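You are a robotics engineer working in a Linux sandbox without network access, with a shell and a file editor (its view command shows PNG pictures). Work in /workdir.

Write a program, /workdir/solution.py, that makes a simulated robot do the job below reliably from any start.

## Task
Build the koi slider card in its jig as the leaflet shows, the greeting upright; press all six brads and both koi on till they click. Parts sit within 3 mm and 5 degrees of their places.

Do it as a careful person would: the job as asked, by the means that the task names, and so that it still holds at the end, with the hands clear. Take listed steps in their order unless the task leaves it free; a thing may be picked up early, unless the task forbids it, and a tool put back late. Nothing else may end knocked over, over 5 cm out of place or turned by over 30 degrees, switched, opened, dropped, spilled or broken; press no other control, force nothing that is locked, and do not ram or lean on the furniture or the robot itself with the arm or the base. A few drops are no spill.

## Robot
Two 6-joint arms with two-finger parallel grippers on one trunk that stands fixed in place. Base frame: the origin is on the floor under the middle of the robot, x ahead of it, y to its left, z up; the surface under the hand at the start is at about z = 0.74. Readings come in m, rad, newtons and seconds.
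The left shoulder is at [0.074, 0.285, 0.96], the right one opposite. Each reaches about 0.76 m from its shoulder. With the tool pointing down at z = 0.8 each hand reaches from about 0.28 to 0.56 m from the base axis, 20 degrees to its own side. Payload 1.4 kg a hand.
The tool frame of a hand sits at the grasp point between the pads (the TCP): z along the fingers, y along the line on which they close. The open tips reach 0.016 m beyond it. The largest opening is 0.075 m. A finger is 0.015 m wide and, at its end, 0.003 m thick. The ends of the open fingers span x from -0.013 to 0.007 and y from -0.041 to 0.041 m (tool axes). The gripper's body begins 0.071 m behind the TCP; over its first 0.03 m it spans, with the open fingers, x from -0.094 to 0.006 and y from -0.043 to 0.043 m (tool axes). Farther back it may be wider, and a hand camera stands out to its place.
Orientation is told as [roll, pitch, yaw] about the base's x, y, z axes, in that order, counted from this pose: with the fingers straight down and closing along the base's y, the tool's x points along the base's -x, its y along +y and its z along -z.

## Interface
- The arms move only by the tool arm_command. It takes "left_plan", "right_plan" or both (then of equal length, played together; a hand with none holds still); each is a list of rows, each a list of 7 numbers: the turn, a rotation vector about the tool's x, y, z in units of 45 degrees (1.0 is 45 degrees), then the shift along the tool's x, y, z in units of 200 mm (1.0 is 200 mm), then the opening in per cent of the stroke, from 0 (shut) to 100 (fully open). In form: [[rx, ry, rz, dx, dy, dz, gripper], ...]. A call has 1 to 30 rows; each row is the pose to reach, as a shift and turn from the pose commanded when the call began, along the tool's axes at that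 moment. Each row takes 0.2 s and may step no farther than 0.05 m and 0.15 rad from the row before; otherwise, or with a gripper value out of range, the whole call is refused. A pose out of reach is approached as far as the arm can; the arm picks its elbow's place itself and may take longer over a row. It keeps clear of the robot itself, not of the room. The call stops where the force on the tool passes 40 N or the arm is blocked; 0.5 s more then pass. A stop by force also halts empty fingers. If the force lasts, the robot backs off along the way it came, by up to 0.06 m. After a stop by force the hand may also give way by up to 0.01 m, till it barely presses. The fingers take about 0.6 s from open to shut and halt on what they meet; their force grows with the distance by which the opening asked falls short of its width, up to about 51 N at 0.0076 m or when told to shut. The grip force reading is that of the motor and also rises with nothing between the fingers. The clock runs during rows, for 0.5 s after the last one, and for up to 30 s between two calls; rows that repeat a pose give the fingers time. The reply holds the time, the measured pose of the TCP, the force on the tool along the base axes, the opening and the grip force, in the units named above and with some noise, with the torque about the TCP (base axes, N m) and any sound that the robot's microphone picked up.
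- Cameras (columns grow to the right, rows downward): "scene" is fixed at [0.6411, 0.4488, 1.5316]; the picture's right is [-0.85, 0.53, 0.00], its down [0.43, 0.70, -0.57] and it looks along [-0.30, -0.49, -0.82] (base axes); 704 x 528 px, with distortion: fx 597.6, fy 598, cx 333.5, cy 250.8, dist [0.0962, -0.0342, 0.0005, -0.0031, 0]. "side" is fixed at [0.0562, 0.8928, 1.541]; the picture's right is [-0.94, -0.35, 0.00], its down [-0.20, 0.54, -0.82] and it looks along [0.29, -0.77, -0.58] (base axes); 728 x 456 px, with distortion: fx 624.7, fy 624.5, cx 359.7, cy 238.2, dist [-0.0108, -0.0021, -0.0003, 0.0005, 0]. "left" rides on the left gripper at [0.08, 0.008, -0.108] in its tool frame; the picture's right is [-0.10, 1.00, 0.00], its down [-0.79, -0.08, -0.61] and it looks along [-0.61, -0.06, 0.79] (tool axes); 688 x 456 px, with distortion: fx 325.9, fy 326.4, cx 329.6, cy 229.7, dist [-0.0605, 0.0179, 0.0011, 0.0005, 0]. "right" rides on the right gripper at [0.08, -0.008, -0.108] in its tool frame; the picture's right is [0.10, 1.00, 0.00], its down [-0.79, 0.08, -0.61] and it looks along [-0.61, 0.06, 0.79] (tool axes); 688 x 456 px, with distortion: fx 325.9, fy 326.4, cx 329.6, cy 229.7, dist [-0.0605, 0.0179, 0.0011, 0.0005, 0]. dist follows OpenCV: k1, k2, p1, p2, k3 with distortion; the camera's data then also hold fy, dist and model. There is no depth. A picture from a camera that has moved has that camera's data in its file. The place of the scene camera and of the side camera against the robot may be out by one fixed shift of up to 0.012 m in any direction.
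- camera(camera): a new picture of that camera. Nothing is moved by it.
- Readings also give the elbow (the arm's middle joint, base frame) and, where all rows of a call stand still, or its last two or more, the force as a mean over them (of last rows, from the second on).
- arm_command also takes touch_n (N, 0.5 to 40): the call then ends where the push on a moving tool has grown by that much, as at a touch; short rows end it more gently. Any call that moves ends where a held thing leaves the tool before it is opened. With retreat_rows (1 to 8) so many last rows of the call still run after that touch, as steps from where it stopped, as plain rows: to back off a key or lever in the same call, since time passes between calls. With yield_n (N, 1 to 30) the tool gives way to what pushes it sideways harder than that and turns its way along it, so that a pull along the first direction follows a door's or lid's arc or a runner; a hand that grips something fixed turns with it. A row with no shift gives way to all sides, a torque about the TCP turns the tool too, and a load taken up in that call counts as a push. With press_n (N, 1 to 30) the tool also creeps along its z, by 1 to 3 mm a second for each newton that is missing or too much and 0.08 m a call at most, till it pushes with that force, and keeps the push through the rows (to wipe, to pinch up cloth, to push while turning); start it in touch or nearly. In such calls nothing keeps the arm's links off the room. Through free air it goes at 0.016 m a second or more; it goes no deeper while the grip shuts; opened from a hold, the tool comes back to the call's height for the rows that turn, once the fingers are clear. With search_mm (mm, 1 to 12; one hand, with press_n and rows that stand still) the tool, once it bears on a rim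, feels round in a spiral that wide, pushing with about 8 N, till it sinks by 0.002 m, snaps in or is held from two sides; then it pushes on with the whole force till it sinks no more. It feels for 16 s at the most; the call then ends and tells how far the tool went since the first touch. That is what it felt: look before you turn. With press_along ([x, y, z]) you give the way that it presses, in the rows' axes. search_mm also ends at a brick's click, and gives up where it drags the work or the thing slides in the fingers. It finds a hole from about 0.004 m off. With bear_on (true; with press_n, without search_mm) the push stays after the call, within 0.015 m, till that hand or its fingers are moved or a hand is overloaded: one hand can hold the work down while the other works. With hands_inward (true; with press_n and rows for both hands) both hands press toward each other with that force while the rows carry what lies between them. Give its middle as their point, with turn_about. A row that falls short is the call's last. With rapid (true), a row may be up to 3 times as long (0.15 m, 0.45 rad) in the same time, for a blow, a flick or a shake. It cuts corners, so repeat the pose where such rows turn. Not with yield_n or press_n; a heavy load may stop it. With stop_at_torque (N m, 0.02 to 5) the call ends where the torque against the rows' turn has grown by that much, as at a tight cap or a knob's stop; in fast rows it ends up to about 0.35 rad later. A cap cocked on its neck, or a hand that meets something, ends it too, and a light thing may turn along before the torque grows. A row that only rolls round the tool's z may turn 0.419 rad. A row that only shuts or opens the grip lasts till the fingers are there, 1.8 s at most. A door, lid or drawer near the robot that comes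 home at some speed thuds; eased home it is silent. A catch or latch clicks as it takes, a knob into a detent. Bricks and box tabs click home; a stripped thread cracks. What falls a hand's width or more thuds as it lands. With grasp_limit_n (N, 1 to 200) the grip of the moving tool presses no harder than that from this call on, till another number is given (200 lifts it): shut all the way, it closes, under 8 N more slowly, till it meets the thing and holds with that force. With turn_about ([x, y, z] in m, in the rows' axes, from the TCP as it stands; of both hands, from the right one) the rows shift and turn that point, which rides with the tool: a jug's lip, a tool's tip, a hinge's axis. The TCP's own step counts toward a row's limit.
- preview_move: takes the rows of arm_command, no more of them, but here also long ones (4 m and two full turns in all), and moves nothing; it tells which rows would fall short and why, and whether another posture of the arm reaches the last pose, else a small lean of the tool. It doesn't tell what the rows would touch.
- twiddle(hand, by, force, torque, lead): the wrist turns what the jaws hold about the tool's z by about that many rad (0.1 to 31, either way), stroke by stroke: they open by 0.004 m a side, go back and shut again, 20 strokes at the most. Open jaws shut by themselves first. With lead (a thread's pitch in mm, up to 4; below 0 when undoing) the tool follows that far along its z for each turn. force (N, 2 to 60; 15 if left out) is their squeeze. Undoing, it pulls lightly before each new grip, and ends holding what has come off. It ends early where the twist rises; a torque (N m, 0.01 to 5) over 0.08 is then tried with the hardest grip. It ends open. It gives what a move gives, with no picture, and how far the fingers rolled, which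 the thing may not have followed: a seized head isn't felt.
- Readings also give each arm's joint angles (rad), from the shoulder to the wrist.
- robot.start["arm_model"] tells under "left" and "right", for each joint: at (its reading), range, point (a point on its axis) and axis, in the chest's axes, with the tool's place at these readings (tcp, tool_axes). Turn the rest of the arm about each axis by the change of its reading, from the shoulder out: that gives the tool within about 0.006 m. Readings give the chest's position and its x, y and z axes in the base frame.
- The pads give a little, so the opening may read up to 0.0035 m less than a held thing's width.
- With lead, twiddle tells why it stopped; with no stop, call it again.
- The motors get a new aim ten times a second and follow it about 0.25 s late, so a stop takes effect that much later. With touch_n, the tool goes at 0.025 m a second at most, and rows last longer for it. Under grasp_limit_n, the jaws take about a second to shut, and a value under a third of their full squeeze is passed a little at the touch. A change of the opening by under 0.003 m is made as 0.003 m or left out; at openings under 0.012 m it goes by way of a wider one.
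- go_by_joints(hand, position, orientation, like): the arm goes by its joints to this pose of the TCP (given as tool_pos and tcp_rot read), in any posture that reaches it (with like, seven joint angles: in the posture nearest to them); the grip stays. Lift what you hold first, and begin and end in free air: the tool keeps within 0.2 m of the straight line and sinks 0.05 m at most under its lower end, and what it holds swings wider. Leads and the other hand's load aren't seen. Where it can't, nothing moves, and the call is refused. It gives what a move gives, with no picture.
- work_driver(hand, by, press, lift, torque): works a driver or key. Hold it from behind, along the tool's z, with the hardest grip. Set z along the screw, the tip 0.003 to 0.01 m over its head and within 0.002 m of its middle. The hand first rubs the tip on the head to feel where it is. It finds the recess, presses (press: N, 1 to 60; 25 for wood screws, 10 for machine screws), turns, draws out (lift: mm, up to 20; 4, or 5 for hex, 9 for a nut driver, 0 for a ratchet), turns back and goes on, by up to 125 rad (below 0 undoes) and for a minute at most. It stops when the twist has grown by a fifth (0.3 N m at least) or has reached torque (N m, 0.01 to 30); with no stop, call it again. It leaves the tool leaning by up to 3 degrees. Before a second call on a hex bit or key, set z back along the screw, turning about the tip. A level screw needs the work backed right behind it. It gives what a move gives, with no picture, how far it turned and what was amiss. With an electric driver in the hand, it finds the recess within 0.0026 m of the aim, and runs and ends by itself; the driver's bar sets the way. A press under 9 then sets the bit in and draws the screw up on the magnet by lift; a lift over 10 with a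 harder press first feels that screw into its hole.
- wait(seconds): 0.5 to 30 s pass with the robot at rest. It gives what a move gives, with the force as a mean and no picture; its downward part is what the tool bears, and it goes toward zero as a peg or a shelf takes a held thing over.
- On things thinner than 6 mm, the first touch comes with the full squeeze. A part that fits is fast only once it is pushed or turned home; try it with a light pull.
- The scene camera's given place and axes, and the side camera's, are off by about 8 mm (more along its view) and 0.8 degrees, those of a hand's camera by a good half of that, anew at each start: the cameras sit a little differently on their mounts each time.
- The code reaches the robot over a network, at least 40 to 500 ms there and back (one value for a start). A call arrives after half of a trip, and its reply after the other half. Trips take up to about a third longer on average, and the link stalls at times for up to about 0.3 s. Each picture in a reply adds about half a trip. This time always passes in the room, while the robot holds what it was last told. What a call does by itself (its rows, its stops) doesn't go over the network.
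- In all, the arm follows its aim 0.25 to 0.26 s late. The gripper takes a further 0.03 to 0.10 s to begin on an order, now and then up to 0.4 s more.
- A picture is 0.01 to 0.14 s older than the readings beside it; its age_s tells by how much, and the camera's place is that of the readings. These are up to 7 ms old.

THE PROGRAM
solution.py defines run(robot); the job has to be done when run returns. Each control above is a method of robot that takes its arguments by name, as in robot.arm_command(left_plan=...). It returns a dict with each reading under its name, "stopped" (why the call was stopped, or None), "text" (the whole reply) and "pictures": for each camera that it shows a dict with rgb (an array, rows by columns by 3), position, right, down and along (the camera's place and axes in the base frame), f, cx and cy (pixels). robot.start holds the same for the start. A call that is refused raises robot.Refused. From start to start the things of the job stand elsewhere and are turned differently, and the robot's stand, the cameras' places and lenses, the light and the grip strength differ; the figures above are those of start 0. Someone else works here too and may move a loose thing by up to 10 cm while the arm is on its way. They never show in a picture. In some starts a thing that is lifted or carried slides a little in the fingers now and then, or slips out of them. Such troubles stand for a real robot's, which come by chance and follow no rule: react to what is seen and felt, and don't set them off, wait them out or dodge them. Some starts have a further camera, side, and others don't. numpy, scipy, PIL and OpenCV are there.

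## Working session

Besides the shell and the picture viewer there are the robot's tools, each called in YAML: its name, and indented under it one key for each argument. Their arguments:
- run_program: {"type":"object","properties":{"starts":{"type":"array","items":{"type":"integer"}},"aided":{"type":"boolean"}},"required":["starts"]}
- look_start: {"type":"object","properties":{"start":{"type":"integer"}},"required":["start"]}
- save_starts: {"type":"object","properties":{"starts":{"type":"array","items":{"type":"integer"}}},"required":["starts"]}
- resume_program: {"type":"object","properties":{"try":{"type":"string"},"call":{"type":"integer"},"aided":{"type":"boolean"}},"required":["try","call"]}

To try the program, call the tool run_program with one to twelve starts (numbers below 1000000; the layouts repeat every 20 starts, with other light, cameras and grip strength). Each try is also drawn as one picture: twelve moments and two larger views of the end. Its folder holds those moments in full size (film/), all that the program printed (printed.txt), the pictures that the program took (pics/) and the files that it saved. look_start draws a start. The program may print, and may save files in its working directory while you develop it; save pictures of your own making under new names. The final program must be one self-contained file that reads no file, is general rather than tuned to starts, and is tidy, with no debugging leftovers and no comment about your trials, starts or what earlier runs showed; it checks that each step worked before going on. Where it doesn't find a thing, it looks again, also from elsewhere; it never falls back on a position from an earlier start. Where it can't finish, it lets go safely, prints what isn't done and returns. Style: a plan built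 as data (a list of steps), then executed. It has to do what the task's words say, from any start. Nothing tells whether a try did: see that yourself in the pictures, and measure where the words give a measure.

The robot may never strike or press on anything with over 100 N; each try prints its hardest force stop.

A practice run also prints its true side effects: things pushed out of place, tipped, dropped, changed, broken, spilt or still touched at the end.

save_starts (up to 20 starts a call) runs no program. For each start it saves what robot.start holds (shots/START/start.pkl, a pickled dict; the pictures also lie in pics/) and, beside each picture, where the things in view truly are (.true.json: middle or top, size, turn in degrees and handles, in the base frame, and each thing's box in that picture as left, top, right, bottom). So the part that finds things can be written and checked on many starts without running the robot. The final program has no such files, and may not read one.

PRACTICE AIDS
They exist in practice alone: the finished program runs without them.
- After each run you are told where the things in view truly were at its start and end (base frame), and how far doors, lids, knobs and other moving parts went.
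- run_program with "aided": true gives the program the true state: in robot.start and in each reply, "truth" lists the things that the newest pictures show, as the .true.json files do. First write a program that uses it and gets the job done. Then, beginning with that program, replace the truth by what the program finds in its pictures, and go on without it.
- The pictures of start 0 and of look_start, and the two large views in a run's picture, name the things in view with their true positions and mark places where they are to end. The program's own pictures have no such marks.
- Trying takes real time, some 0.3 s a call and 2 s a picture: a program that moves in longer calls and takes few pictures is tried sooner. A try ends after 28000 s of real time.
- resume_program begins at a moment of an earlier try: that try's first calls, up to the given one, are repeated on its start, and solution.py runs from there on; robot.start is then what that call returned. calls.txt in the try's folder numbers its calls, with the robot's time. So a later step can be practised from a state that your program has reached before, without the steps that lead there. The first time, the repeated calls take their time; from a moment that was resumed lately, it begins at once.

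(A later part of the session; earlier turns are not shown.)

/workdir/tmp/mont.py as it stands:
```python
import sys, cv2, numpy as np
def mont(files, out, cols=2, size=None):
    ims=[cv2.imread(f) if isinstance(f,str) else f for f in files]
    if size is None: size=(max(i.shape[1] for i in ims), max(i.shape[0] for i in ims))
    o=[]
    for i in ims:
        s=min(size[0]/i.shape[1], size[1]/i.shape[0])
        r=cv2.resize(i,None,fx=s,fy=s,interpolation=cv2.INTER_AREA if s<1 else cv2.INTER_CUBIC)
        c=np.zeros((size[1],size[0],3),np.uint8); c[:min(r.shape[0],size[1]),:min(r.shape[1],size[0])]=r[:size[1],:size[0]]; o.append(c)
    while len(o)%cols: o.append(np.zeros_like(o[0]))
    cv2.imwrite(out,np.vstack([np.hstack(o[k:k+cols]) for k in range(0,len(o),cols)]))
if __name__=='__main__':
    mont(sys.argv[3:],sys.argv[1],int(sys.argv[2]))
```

```bash
cd /workdir; cat > tmp/base.py <<'E'
import numpy as np, pickle, cv2
from scipy.spatial.transform import Rotation as Rot
np.set_printoptions(precision=4,suppress=True,linewidth=170)
R0=np.diag([-1.,1.,-1.])
def Rof(rpy): return Rot.from_euler('xyz',rpy).as_matrix()@R0
def rv(v): return Rot.from_rotvec(v).as_matrix()
def vr(R): return Rot.from_matrix(R).as_rotvec()
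J=[0,1,3,4,5,6]
class Kin:
    def __init__(s,st,side):
        m=st['arm_model'][side]; s.at=np.array(m['at'])[J]; s.rng=np.array(m['range'])[J]; s.side=side
        c=np.array([0,0,0.96])
        s.pt=np.array(m['point'])[J]+c; s.ax=np.array(m['axis'])[J]; s.ax/=np.linalg.norm(s.ax,axis=1)[:,None]
        s.tcp=np.array(m['tcp'])+c; s.R=Rot.from_matrix(np.array(m['tool_axes']).T).as_matrix()
    def fk(s,q,jac=False):
        R=np.eye(3); t=np.zeros(3); P=[];A=[]
        for i in range(6):
            p=R@s.pt[i]+t; a=R@s.ax[i]; P.append(p);A.append(a)
            Q=rv(a*(q[i]-s.at[i])); R=Q@R; t=Q@(t-p)+p
        p=R@s.tcp+t; Rt=R@s.R
        if jac:
            P=np.array(P);A=np.array(A)
            return p,Rt,np.vstack([np.cross(A,p-P).T,A.T]),P
        return p,Rt
    def seed(s,p,R):
        b=s.pt[0]; az=np.arctan2(p[1]-b[1],p[0]-b[0]); yaw=np.arctan2(-R[1,0],-R[0,0]); sg=1 if s.side=='right' else -1
        return np.array([az*sg,0.7,1.4,0.9,1.57,np.clip((az-yaw)*sg,-2,2)])
    def ik(s,p,R,q0=None,it=60):
        q=(s.seed(p,R) if q0 is None else q0).copy()
        for _ in range(it):
            pp,RR,Jm,_=s.fk(q,True); e=np.r_[p-pp,0.2*vr(R@RR.T)]
            Jm=Jm*np.array([1,1,1,.2,.2,.2])[:,None]
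            if np.linalg.norm(e)<1e-7: break
            d=np.linalg.solve(Jm.T@Jm+1e-5*np.eye(6),Jm.T@e); d*=min(1,0.3/np.abs(d).max())
            q=np.clip(q+d,s.rng[:,0]+0.02,s.rng[:,1]-0.02); q[2]=max(q[2],0.4)
        return q,np.linalg.norm(e)
class Arm:
    def __init__(s,robot,side):
        s.r=robot; s.side=side; st=robot.start; s.k=Kin(st,side)
        s.p=np.array(st[side+'_tool_pos']); s.R=Rof(st[side+'_tcp_rot']); s.g=100*st[side+'_width']/0.075; s.g=min(100,max(0,s.g)); s.last=st
        s.q=np.array(st[side+'_joint angles'])[J]
    def send(s,poses,g=None,**kw):
        g=s.g if g is None else g
        rows=[[float(v) for v in (*(vr(s.R.T@R)/(np.pi/4)),*(s.R.T@(p-s.p)/0.2),g)] for p,R in poses]
        rep=s.r.arm_command(**{s.side+'_plan':rows},**kw)
        s.p,s.R=poses[-1]; s.g,s.last=g,rep; s.q=s.k.ik(s.p,s.R,s.q)[0]
        return rep
    def move(s,p=None,R=None,g=None,step=0.04,hold=0,joint=False,**kw):
        p=s.p if p is None else np.array(p,float); R=s.R if R is None else (Rof(R) if len(np.shape(R))==1 else R)
        q,e=s.k.ik(p,R)
        if e>1e-4: print('unreachable',s.side,p,e); return None
        n=max(1,int(np.ceil(np.linalg.norm(p-s.p)/step)),int(np.ceil(np.linalg.norm(vr(s.R.T@R))/0.12)))
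        if joint:
            n=int(n*1.2)+1; poses=[s.k.fk(s.q+(q-s.q)*(i+1)/n) for i in range(n)]
        else:
            poses=[(s.p+(p-s.p)*(i+1)/n, s.R@rv(vr(s.R.T@R)*(i+1)/n)) for i in range(n)]
        poses+= [poses[-1]]*hold
        while poses:
            rep=s.send(poses[:30],g,**kw); poses=poses[30:]
        return rep
    def meas(s):
        return np.array(s.last[s.side+'_tool_pos']),Rof(s.last[s.side+'_tcp_rot']),np.array(s.last[s.side+'_joint angles'])[J]
def strip(rep): return {k:v for k,v in rep.items() if k not in('truth',)}
E
cat tmp/base.py > solution.py; cat >> solution.py <<'E'
def run(robot):
    L=Arm(robot,'left'); R=Arm(robot,'right')
    log=[]
    def shot(A,p,rpy,g=100):
        rep=A.move(p,rpy,g=g,hold=2,joint=True)
        if rep is None: return
        pm,Rm,q=A.meas()
        print(A.side,p,rpy,'err',(pm-A.p)*1000,np.degrees(vr(Rm@A.R.T)),'dq',(q-A.q)*1000,rep['stopped'],rep[A.side+'_force'], [l for l in rep['text'].split('\n') if 'short' in l])
        c=robot.camera(camera=A.side); log.append(dict(side=A.side,rep=strip(rep),pic=c['pictures'][A.side],qc=A.q.copy(),truth=c.get('truth')))
    L.move([0.25,0.45,0.98],[0,0,0],joint=True)
    # start 14: card near (0.447,-0.055)
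    for p,rpy in [([0.42,-0.055,0.90],[0,0,0]),([0.47,-0.055,0.86],[0,0,0]),([0.46,-0.055,0.83],[0,0.35,0]),([0.46,-0.055,0.81],[0,0,0]),([0.44,-0.13,0.80],[0,0,0]),([0.44,0.0,0.80],[0,-0.2,0]),
        ([0.42,-0.055,0.80],[0,-0.6,0]),([0.45,-0.055,0.86],[0,0,0.7]),([0.45,-0.055,0.86],[0,0,1.57]),([0.45,-0.055,0.80],[0,0,1.57]),([0.45,-0.01,0.85],[0,0,1.57]),([0.40,-0.055,0.80],[0,0,1.57]),([0.45,-0.055,0.86],[0,0,0]),
        ([0.45,-0.055,0.86],[0,0,-0.7]),([0.45,-0.055,0.86],[0,0,-1.4]),([0.45,-0.055,0.80],[0,0,-1.4]),([0.40,-0.15,0.88],[0,0,0]),
        ([0.37,-0.24,0.80],[0,0,0]),([0.38,-0.29,0.83],[0,0.3,0]),([0.30,-0.24,0.795],[0,0,0]),([0.36,-0.24,0.80],[0,-0.6,0]),([0.48,-0.30,0.86],[0,0,0]),([0.46,-0.30,0.81],[0,0.3,0]),([0.46,-0.30,0.80],[0,0,1.57]),([0.35,-0.23,0.79],[0,0,1.57]),
        ([0.34,-0.17,0.785],[0,0,1.0]),([0.33,-0.09,0.785],[0,0,0.5]),([0.33,-0.09,0.785],[0,-0.6,0.5])]:
        shot(R,p,rpy)
    R.move([0.33,-0.2,0.95],[0,0,0],joint=True)
    for g in (0,10,21,40,56): shot(R,[0.33,-0.2,0.95],[0,0,0],g)
    R.move([0.25,-0.45,0.98],[0,0,0],joint=True,g=100)
    for p,rpy in [([0.42,0.19,0.92],[0,0,0]),([0.50,0.19,0.86],[0,0,0]),([0.42,0.19,0.84],[0,0.3,0]),([0.35,0.19,0.84],[0,0.3,0]),([0.49,0.19,0.84],[0,0.3,0]),([0.30,0.19,0.82],[0,0,0]),([0.42,0.19,0.86],[0,0,-1.57]),([0.42,0.19,0.80],[0,0,-1.57]),([0.42,0.19,0.86],[0,0,0]),([0.42,0.19,0.86],[0,0,1.57]),([0.42,0.19,0.80],[0,0,1.57]),
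        ([0.42,0.05,0.88],[0,0,0]),([0.42,-0.02,0.86],[0,0,0]),([0.42,-0.055,0.85],[0,0,-1.57]),([0.42,-0.055,0.80],[0,0,-1.57])]:
        shot(L,p,rpy)
    L.move([0.3,0.2,0.95],[0,0,0],joint=True)
    for g in (0,21,56): shot(L,[0.3,0.2,0.95],[0,0,0],g)
    pickle.dump(log,open('log.pkl','wb'))
E
```

```text
(no output)
```

run_program:
  starts: [14]
  aided: true

```text
start 14: the program ran to its end; ended at 129 s after 94 calls; force stops 0; side effects: none; picture: runs/003_start14/film.png
truly, at the start (base frame, m): black spacer strip middle [0.509, -0.3, 0.761], turned -90.0 degrees; black spacer strip middle [0.461, -0.3, 0.761], turned -90.0 degrees; black spacer strip middle [0.413, -0.3, 0.761], turned -90.0 degrees; mint green inked band middle [0.422, 0.19, 0.76], turned -90.0 degrees; teal inked band middle [0.347, 0.19, 0.76], turned -90.0 degrees; blue inked band middle [0.497, 0.19, 0.76], turned -90.0 degrees; greeting banner middle [0.277, 0.19, 0.76], turned -90.0 degrees; lily pad middle [0.277, -0.245, 0.76], turned -90.0 degrees; white slider middle [0.336, 0.022, 0.755], turned -60.0 degrees; lily pad middle [0.277, -0.345, 0.76], turned -90.0 degrees; white slider middle [0.32, -0.095, 0.755], turned -90.0 degrees; orange koi middle [0.347, -0.242, 0.761], turned -90.0 degrees; orange koi middle [0.347, -0.342, 0.761], turned -90.0 degrees; gold brad middle [0.205, 0.003, 0.745], turned 17.0 degrees; gold brad middle [0.229, -0.061, 0.754], turned -74.0 degrees; gold brad middle [0.33, -0.179, 0.754], turned 6.0 degrees
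truly, at the end (base frame, m): black spacer strip middle [0.509, -0.3, 0.761], turned -90.0 degrees; black spacer strip middle [0.461, -0.3, 0.761], turned -90.0 degrees; black spacer strip middle [0.413, -0.3, 0.761], turned -90.0 degrees; mint green inked band middle [0.422, 0.19, 0.76], turned -90.0 degrees; teal inked band middle [0.347, 0.19, 0.76], turned -90.0 degrees; blue inked band middle [0.497, 0.19, 0.76], turned -90.0 degrees; greeting banner middle [0.277, 0.19, 0.76], turned -90.0 degrees; lily pad middle [0.277, -0.245, 0.76], turned -90.0 degrees; white slider middle [0.336, 0.022, 0.755], turned -60.0 degrees; lily pad middle [0.277, -0.345, 0.76], turned -90.0 degrees; white slider middle [0.32, -0.095, 0.755], turned -90.0 degrees; orange koi middle [0.347, -0.242, 0.761], turned -90.0 degrees; orange koi middle [0.347, -0.342, 0.761], turned -90.0 degrees; gold brad middle [0.205, 0.003, 0.745], turned 17.0 degrees; gold brad middle [0.229, -0.061, 0.754], turned -74.0 degrees; gold brad middle [0.33, -0.179, 0.754], turned 6.0 degrees
1.1956] None [0.2, 0.0, -0.4] []
left [0.42, 0.19, 0.92] [0, 0, 0] err [-2.7 -1.7  0.1] [-0.2865  0.2865  0.0007] dq [ 3.1814 -6.323  11.3351 -0.5897 -6.7261  3.0674] None [-1.3, 0.1, 0.1] []
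left [0.5, 0.19, 0.86] [0, 0, 0] err [-0.7 -1.6  2.5] [-0.2865 -0.0004  0.1719] dq [ 1.54   -4.967   0.0637  3.3259 -4.7244  5.426 ] None [-7.0, 2.2, -0.2] []
left [0.42, 0.19, 0.84] [0, 0.3, 0] err [ 0.   2.5 -1.1] [ 0.3832 -0.0004 -0.2331] dq [-2.1343  0.7902  1.0387 -1.3502  9.3407 -3.9428] None [6.3, -1.2, -1.0] []
left [0.35, 0.19, 0.84] [0, 0.3, 0] err [ 1.8  1.  -0.4] [ 0.2736 -0.0577 -0.2564] dq [ 0.055   5.5847 -9.6152  3.5621  7.3132 -4.1185] None [2.1, 0.1, -0.5] []
unreachable left [0.49 0.19 0.84] 0.11641710858715867
left [0.3, 0.19, 0.82] [0, 0, 0] err [ 0.7  0.3 -1.8] [-0.1146  0.3438  0.0003] dq [-2.5188  8.3928 -3.2924 -2.679  -1.7303 -1.6328] None [1.0, -0.3, -0.1] []
left [0.42, 0.19, 0.86] [0, 0, -1.57] err [0.2 2.1 1.7] [ 0.1149 -0.1143  0.2291] dq [-4.1549 -4.3999  0.1762  3.6181  2.32   -0.2689] None [-4.5, 1.9, -0.7] []
left [0.42, 0.19, 0.8] [0, 0, -1.57] err [1.  0.3 2.5] [ 0.1146 -0.1719 -0.0575] dq [-1.1549 -3.4542 -6.1264  5.9751  3.3201 -0.2688] None [0.0, -0.1, 1.3] []
left [0.42, 0.19, 0.86] [0, 0, 0] err [-0.8 -0.1 -0.9] [ 0.2868  0.3435 -0.1155] dq [ 1.1814  5.3517 -4.8154  5.886   3.2739 -0.9326] None [0.0, -0.7, 0.3] []
left [0.42, 0.19, 0.86] [0, 0, 1.57] err [-1.6  0.1 -0.9] [ 0.2298  0.171  -0.3434] dq [ 1.8241  0.0983  2.7397  2.5402  3.2399 -4.2899] None [-1.6, -0.7, 0.0] []
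left [0.42, 0.19, 0.8] [0, 0, 1.57] err [0.1 0.6 2.2] [ 0.2284 -0.2871 -0.2298] dq [ 0.8241 -8.6266  1.3421  1.6629  3.2399 -4.2899] None [-0.6, -0.4, 1.5] []
left [0.42, 0.05, 0.88] [0, 0, 0] err [-0.2  1.5  1.5] [-0.114  -0.1723  0.4009] dq [ -2.1073 -11.2545  13.6709  -6.9976   0.2626   4.7787] None [-2.1, 0.8, -0.3] []
unreachable left [ 0.42 -0.02  0.86] 0.003703195936774539
unreachable left [ 0.42  -0.055  0.85 ] 0.10740763678479756
unreachable left [ 0.42  -0.055  0.8  ] 0.10634139744151358
left [0.3, 0.2, 0.95] [0, 0, 0] err [-0.4  0.2 -0.9] [ 0.1146  0.1146 -0.0001] dq [ 0.4545  1.8031  1.1894 -0.5708  2.2709  0.3404] None [-0.2, -0.5, 0.3] []
left [0.3, 0.2, 0.95] [0, 0, 0] err [-0.9  0.4 -0.6] [ 0.2292  0.2865 -0.0006] dq [0.4545 1.8031 1.1894 2.4292 2.2709 0.3404] None [-0.5, -0.1, -0.2] []
left [0.3, 0.2, 0.95] [0, 0, 0] err [-1.4  0.4 -1. ] [ 0.1148  0.1718 -0.1148] dq [ 1.4545 -2.1969  6.1894 -0.5708  2.2709  0.3404] None [0.6, -0.6, 1.2] []
```

```bash
cd /workdir; ls runs; cut -c1-250 runs/*start14/printed.txt
```

```text
002_start0
003_start14
right [0.42, -0.055, 0.9] [0, 0, 0] err [-2.1  0.9  0.3] [ 0.5157  0.1146 -0.0005] dq [  0.905  -11.9617  19.6724 -11.2793  -8.7445   1.0103] None [-1.3, -1.0, 0.1] []
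unreachable right [ 0.47  -0.055  0.86 ] 0.008069272470802418
unreachable right [ 0.46  -0.055  0.83 ] 0.18861211689747673
right [0.46, -0.055, 0.81] [0, 0, 0] err [-2.   0.2  1.5] [ 0.2868  0.2862 -0.1153] dq [ -0.1883 -11.157   18.9578  -6.3692  -6.7445   1.9171] None [-0.8, -0.8, 0.6] []
right [0.44, -0.13, 0.8] [0, 0, 0] err [-1.5  1.1 -1.3] [ 0.0581  0.5156 -0.1721] dq [ 0.7053  5.5704 -1.1595  3.0209 -4.7447  4.8106] None [1.4, 0.5, -1.9] []
right [0.44, 0.0, 0.8] [0, -0.2, 0] err [-0.5  1.1  2.1] [ 0.1686 -0.1717  0.149 ] dq [ 2.4438 -5.8367  3.2073  0.3857 -1.1545  0.2438] None [0.0, -0.5, 0.1] []
right [0.42, -0.055, 0.8] [0, -0.6, 0] err [-0.1  0.6 -1.3] [ 0.0014  0.573  -0.2865] dq [  0.0808   8.5511 -11.3438  13.7955  -4.1461   7.6865] None [1.3, 1.3, 0.1] []
right [0.45, -0.055, 0.86] [0, 0, 0.7] err [-1.4  0.8  1.7] [-0.1456 -0.2721 -0.1149] dq [  4.9772 -11.4891  16.421   -6.4998   5.2547   7.0826] None [-2.2, -0.5, -0.4] []
right [0.45, -0.055, 0.86] [0, 0, 1.57] err [ 0.2 -1.4 -3.3] [-0.2856  0.2303 -0.3443] dq [-2.7412  6.4478 -0.1914 -0.8227  2.2546  3.3642] None [1.4, 1.5, -0.5] []
right [0.45, -0.055, 0.8] [0, 0, 1.57] err [1.7 1.  2. ] [ 0.2282 -0.2872 -0.2871] dq [ -0.7412   0.8874 -10.778    3.324    2.2547   3.3642] None [-0.2, -0.1, 0.2] []
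right [0.45, -0.01, 0.85] [0, 0, 1.57] err [-0.1  0.2 -0.5] [ 0.1146 -0.1146  0.0572] dq [ 0.7927 -3.3276  8.4773 -5.716   0.2546 -0.1018] None [-2.1, -2.3, -1.2] []
right [0.4, -0.055, 0.8] [0, 0, 1.57] err [-0.4  0.3 -3.4] [-0.1143  0.1149 -0.172 ] dq [ 0.4986  8.1973  1.0081 -5.7715  0.2546  3.604 ] None [0.9, 0.1, -0.3] []
right [0.45, -0.055, 0.86] [0, 0, 0] err [-1.3  0.7 -1.2] [-0.0002  0.1146  0.1719] dq [ 3.1189 -3.026  11.7616 -7.3042 -1.7445 -0.7758] None [-0.1, 0.4, 0.2] []
right [0.45, -0.055, 0.86] [0, 0, -0.7] err [-0.9 -0.3 -1.8] [0.0738 0.0876 0.    ] dq [ 0.3917 -1.8797 12.4366 -9.1257 -1.7434  0.4971] None [6.5, 3.5, -0.1] []
right [0.45, -0.055, 0.86] [0, 0, -1.4] err [-0.9 -0.4 -2.2] [-0.155   0.5546  0.2289] dq [-0.2892  7.9351 -6.7751  7.2719 -1.7425 -5.1838] None [1.1, 0.5, -0.8] []
right [0.45, -0.055, 0.8] [0, 0, -1.4] err [0.8 0.5 2.8] [ 0.1325 -0.0933  0.1145] dq [-0.2892 -3.7667 -6.7291  7.9276 -1.7425 -3.1838] None [3.5, 2.1, -0.9] []
right [0.4, -0.15, 0.88] [0, 0, 0] err [ 0.   0.4 -1.4] [ 0.0001  0.1146 -0.0573] dq [ 1.6255  2.3817  0.7866 -1.7367 -1.7447  2.7309] None [0.0, 1.2, 0.2] []
right [0.37, -0.24, 0.8] [0, 0, 0] err [-1.5  0.1 -1.1] [-0.1713  0.2868 -0.2288] dq [1.1001 3.1054 1.4452 0.8813 2.255  5.2055] None [0.9, 0.2, -0.9] []
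right [0.38, -0.29, 0.83] [0, 0.3, 0] err [-1.6  1.   1.1] [-0.1097 -0.1144 -0.1381] dq [ 1.6691 -9.7699 10.8462 -3.5606  0.4506  6.8622] None [-1.2, -0.2, 0.0] []
right [0.3, -0.24, 0.795] [0, 0, 0] err [-0.3  0.4 -1.8] [0.2861 0.2296 0.1713] dq [-0.2092  6.4183  0.5836 -5.5702 -4.745  -4.1038] None [1.0, -0.4, 0.2] []
right [0.36, -0.24, 0.8] [0, -0.6, 0] err [-0.8  0.6  0. ] [ 0.2378  0.4006 -0.0683] dq [-1.6821 -2.2504 -2.5923  9.4877 -4.8638  2.5509] None [0.5, 0.6, -1.0] []
right [0.48, -0.3, 0.86] [0, 0, 0] err [0.0001 1.3    0.7   ] [ 0.0001  0.1146 -0.1146] dq [ 1.9854 -0.0558 -4.1887  3.6768  0.2548  3.0908] None [-1.8, -0.6, 0.1] []
right [0.46, -0.3, 0.81] [0, 0.3, 0] err [-0.2  0.8  1.6] [ 0.0001 -0.0573  0.1146] dq [ 1.9874 -8.8481  8.8326 -3.5525  0.2647  0.0943] None [-1.7, -0.2, -0.5] []
right [0.46, -0.3, 0.8] [0, 0, 1.57] err [-1.5 -0.6 -1.9] [ 0.002   0.5157 -0.3438] dq [-1.5918  6.1327 -2.251   4.5525 -1.7448  3.5136] None [2.0, 0.4, -0.8] []
right [0.35, -0.23, 0.79] [0, 0, 1.57] err [ 0.2  0.3 -0.7] [ 0.2297  0.4008 -0.0565] dq [-2.5876  7.1712 -7.6282  5.8911 -4.7452 -1.4822] None [0.7, 0.9, -0.9] []
right [0.34, -0.17, 0.785] [0, 0, 1.0] err [-0.7 -1.4  1.2] [ 0.0827 -0.1893 -0.0002] dq [ -3.7867 -10.6295  10.3032  -4.241    0.2544  -3.6814] None [0.6, 0.5, 0.3] []
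right [0.33, -0.09, 0.785] [0, 0, 0.5] err [ 0.6 -1.6  1.3] [ 0.3888 -0.1139  0.058 ] dq [-5.7481 -8.7276  8.3578 -5.1985 -3.745  -6.6427] None [-1.3, -1.2, 0.6] []
right [0.33, -0.09, 0.785] [0, -0.6, 0.5] err [-0.9 -0.4 -0.8] [-0.2481  0.2561 -0.0071] dq [-0.4461  2.7994 -3.4493  7.3353 -0.5188  0.8076] None [0.1, 0.0, -0.5] []
right [0.33, -0.2, 0.95] [0, 0, 0] err [-2.6 -1.1 -0.2] [-0.1146  0.2292  0.0002] dq [-1.301  -6.4922  9.1063 -0.1824  0.2552 -1.1956] None [-0.7, 0.1, -1.2] []
right [0.33, -0.2, 0.95] [0, 0, 0] err [-2.5 -1.  -0.3] [-0.      0.1146  0.    ] dq [-1.301  -8.4922  9.1063 -0.1824  0.2552 -1.1956] None [0.2, 0.1, 0.9] []
right [0.33, -0.2, 0.95] [0, 0, 0] err [-2.5 -0.9 -0.3] [-0.      0.1146  0.    ] dq [-1.301  -8.4922  9.1063 -0.1824  0.2552 -1.1956] None [-0.3, -0.7, -0.3] []
right [0.33, -0.2, 0.95] [0, 0, 0] err [-2.5 -0.9 -0.3] [-0.      0.1146  0.    ] dq [-1.301  -8.4922  9.1063 -0.1824  0.2552 -1.1956] None [0.8, 0.4, 0.9] []
right [0.33, -0.2, 0.95] [0, 0, 0] err [-2.5 -0.9 -0.3] [-0.      0.1146  0.    ] dq [-1.301  -8.4922  9.1063 -0.1824  0.2552 -1.1956] None [0.2, 0.0, -0.4] []
left [0.42, 0.19, 0.92] [0, 0, 0] err [-2.7 -1.7  0.1] [-0.2865  0.2865  0.0007] dq [ 3.1814 -6.323  11.3351 -0.5897 -6.7261  3.0674] None [-1.3, 0.1, 0.1] []
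left [0.5, 0.19, 0.86] [0, 0, 0] err [-0.7 -1.6  2.5] [-0.2865 -0.0004  0.1719] dq [ 1.54   -4.967   0.0637  3.3259 -4.7244  5.426 ] None [-7.0, 2.2, -0.2] []
left [0.42, 0.19, 0.84] [0, 0.3, 0] err [ 0.   2.5 -1.1] [ 0.3832 -0.0004 -0.2331] dq [-2.1343  0.7902  1.0387 -1.3502  9.3407 -3.9428] None [6.3, -1.2, -1.0] []
left [0.35, 0.19, 0.84] [0, 0.3, 0] err [ 1.8  1.  -0.4] [ 0.2736 -0.0577 -0.2564] dq [ 0.055   5.5847 -9.6152  3.5621  7.3132 -4.1185] None [2.1, 0.1, -0.5] []
unreachable left [0.49 0.19 0.84] 0.11641710858715867
left [0.3, 0.19, 0.82] [0, 0, 0] err [ 0.7  0.3 -1.8] [-0.1146  0.3438  0.0003] dq [-2.5188  8.3928 -3.2924 -2.679  -1.7303 -1.6328] None [1.0, -0.3, -0.1] []
left [0.42, 0.19, 0.86] [0, 0, -1.57] err [0.2 2.1 1.7] [ 0.1149 -0.1143  0.2291] dq [-4.1549 -4.3999  0.1762  3.6181  2.32   -0.2689] None [-4.5, 1.9, -0.7] []
left [0.42, 0.19, 0.8] [0, 0, -1.57] err [1.  0.3 2.5] [ 0.1146 -0.1719 -0.0575] dq [-1.1549 -3.4542 -6.1264  5.9751  3.3201 -0.2688] None [0.0, -0.1, 1.3] []
left [0.42, 0.19, 0.86] [0, 0, 0] err [-0.8 -0.1 -0.9] [ 0.2868  0.3435 -0.1155] dq [ 1.1814  5.3517 -4.8154  5.886   3.2739 -0.9326] None [0.0, -0.7, 0.3] []
left [0.42, 0.19, 0.86] [0, 0, 1.57] err [-1.6  0.1 -0.9] [ 0.2298  0.171  -0.3434] dq [ 1.8241  0.0983  2.7397  2.5402  3.2399 -4.2899] None [-1.6, -0.7, 0.0] []
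left [0.42, 0.19, 0.8] [0, 0, 1.57] err [0.1 0.6 2.2] [ 0.2284 -0.2871 -0.2298] dq [ 0.8241 -8.6266  1.3421  1.6629  3.2399 -4.2899] None [-0.6, -0.4, 1.5] []
left [0.42, 0.05, 0.88] [0, 0, 0] err [-0.2  1.5  1.5] [-0.114  -0.1723  0.4009] dq [ -2.1073 -11.2545  13.6709  -6.9976   0.2626   4.7787] None [-2.1, 0.8, -0.3] []
unreachable left [ 0.42 -0.02  0.86] 0.003703195936774539
unreachable left [ 0.42  -0.055  0.85 ] 0.10740763678479756
unreachable left [ 0.42  -0.055  0.8  ] 0.10634139744151358
left [0.3, 0.2, 0.95] [0, 0, 0] err [-0.4  0.2 -0.9] [ 0.1146  0.1146 -0.0001] dq [ 0.4545  1.8031  1.1894 -0.5708  2.2709  0.3404] None [-0.2, -0.5, 0.3] []
left [0.3, 0.2, 0.95] [0, 0, 0] err [-0.9  0.4 -0.6] [ 0.2292  0.2865 -0.0006] dq [0.4545 1.8031 1.1894 2.4292 2.2709 0.3404] None [-0.5, -0.1, -0.2] []
left [0.3, 0.2, 0.95] [0, 0, 0] err [-1.4  0.4 -1. ] [ 0.1148  0.1718 -0.1148] dq [ 1.4545 -2.1969  6.1894 -0.5708  2.2709  0.3404] None [0.6, -0.6, 1.2] []
```

```bash
cd /workdir; python3 - <<'E'
import pickle,cv2,sys
sys.path.insert(0,'tmp')
from mont import mont
log=pickle.load(open('runs/003_start14/log.pkl','rb'))
ims=[]
for i,l in enumerate(log):
    im=l['pic']['rgb'][:,:,::-1].copy(); cv2.putText(im,str(i),(5,450),0,1,(0,255,255),2); ims.append(im)
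print(len(ims))
mont(ims[:12],'tmp/m1.png',3); mont(ims[12:27],'tmp/m2.png',3); mont(ims[27:],'tmp/m3.png',3)
E
```

```text
45
```

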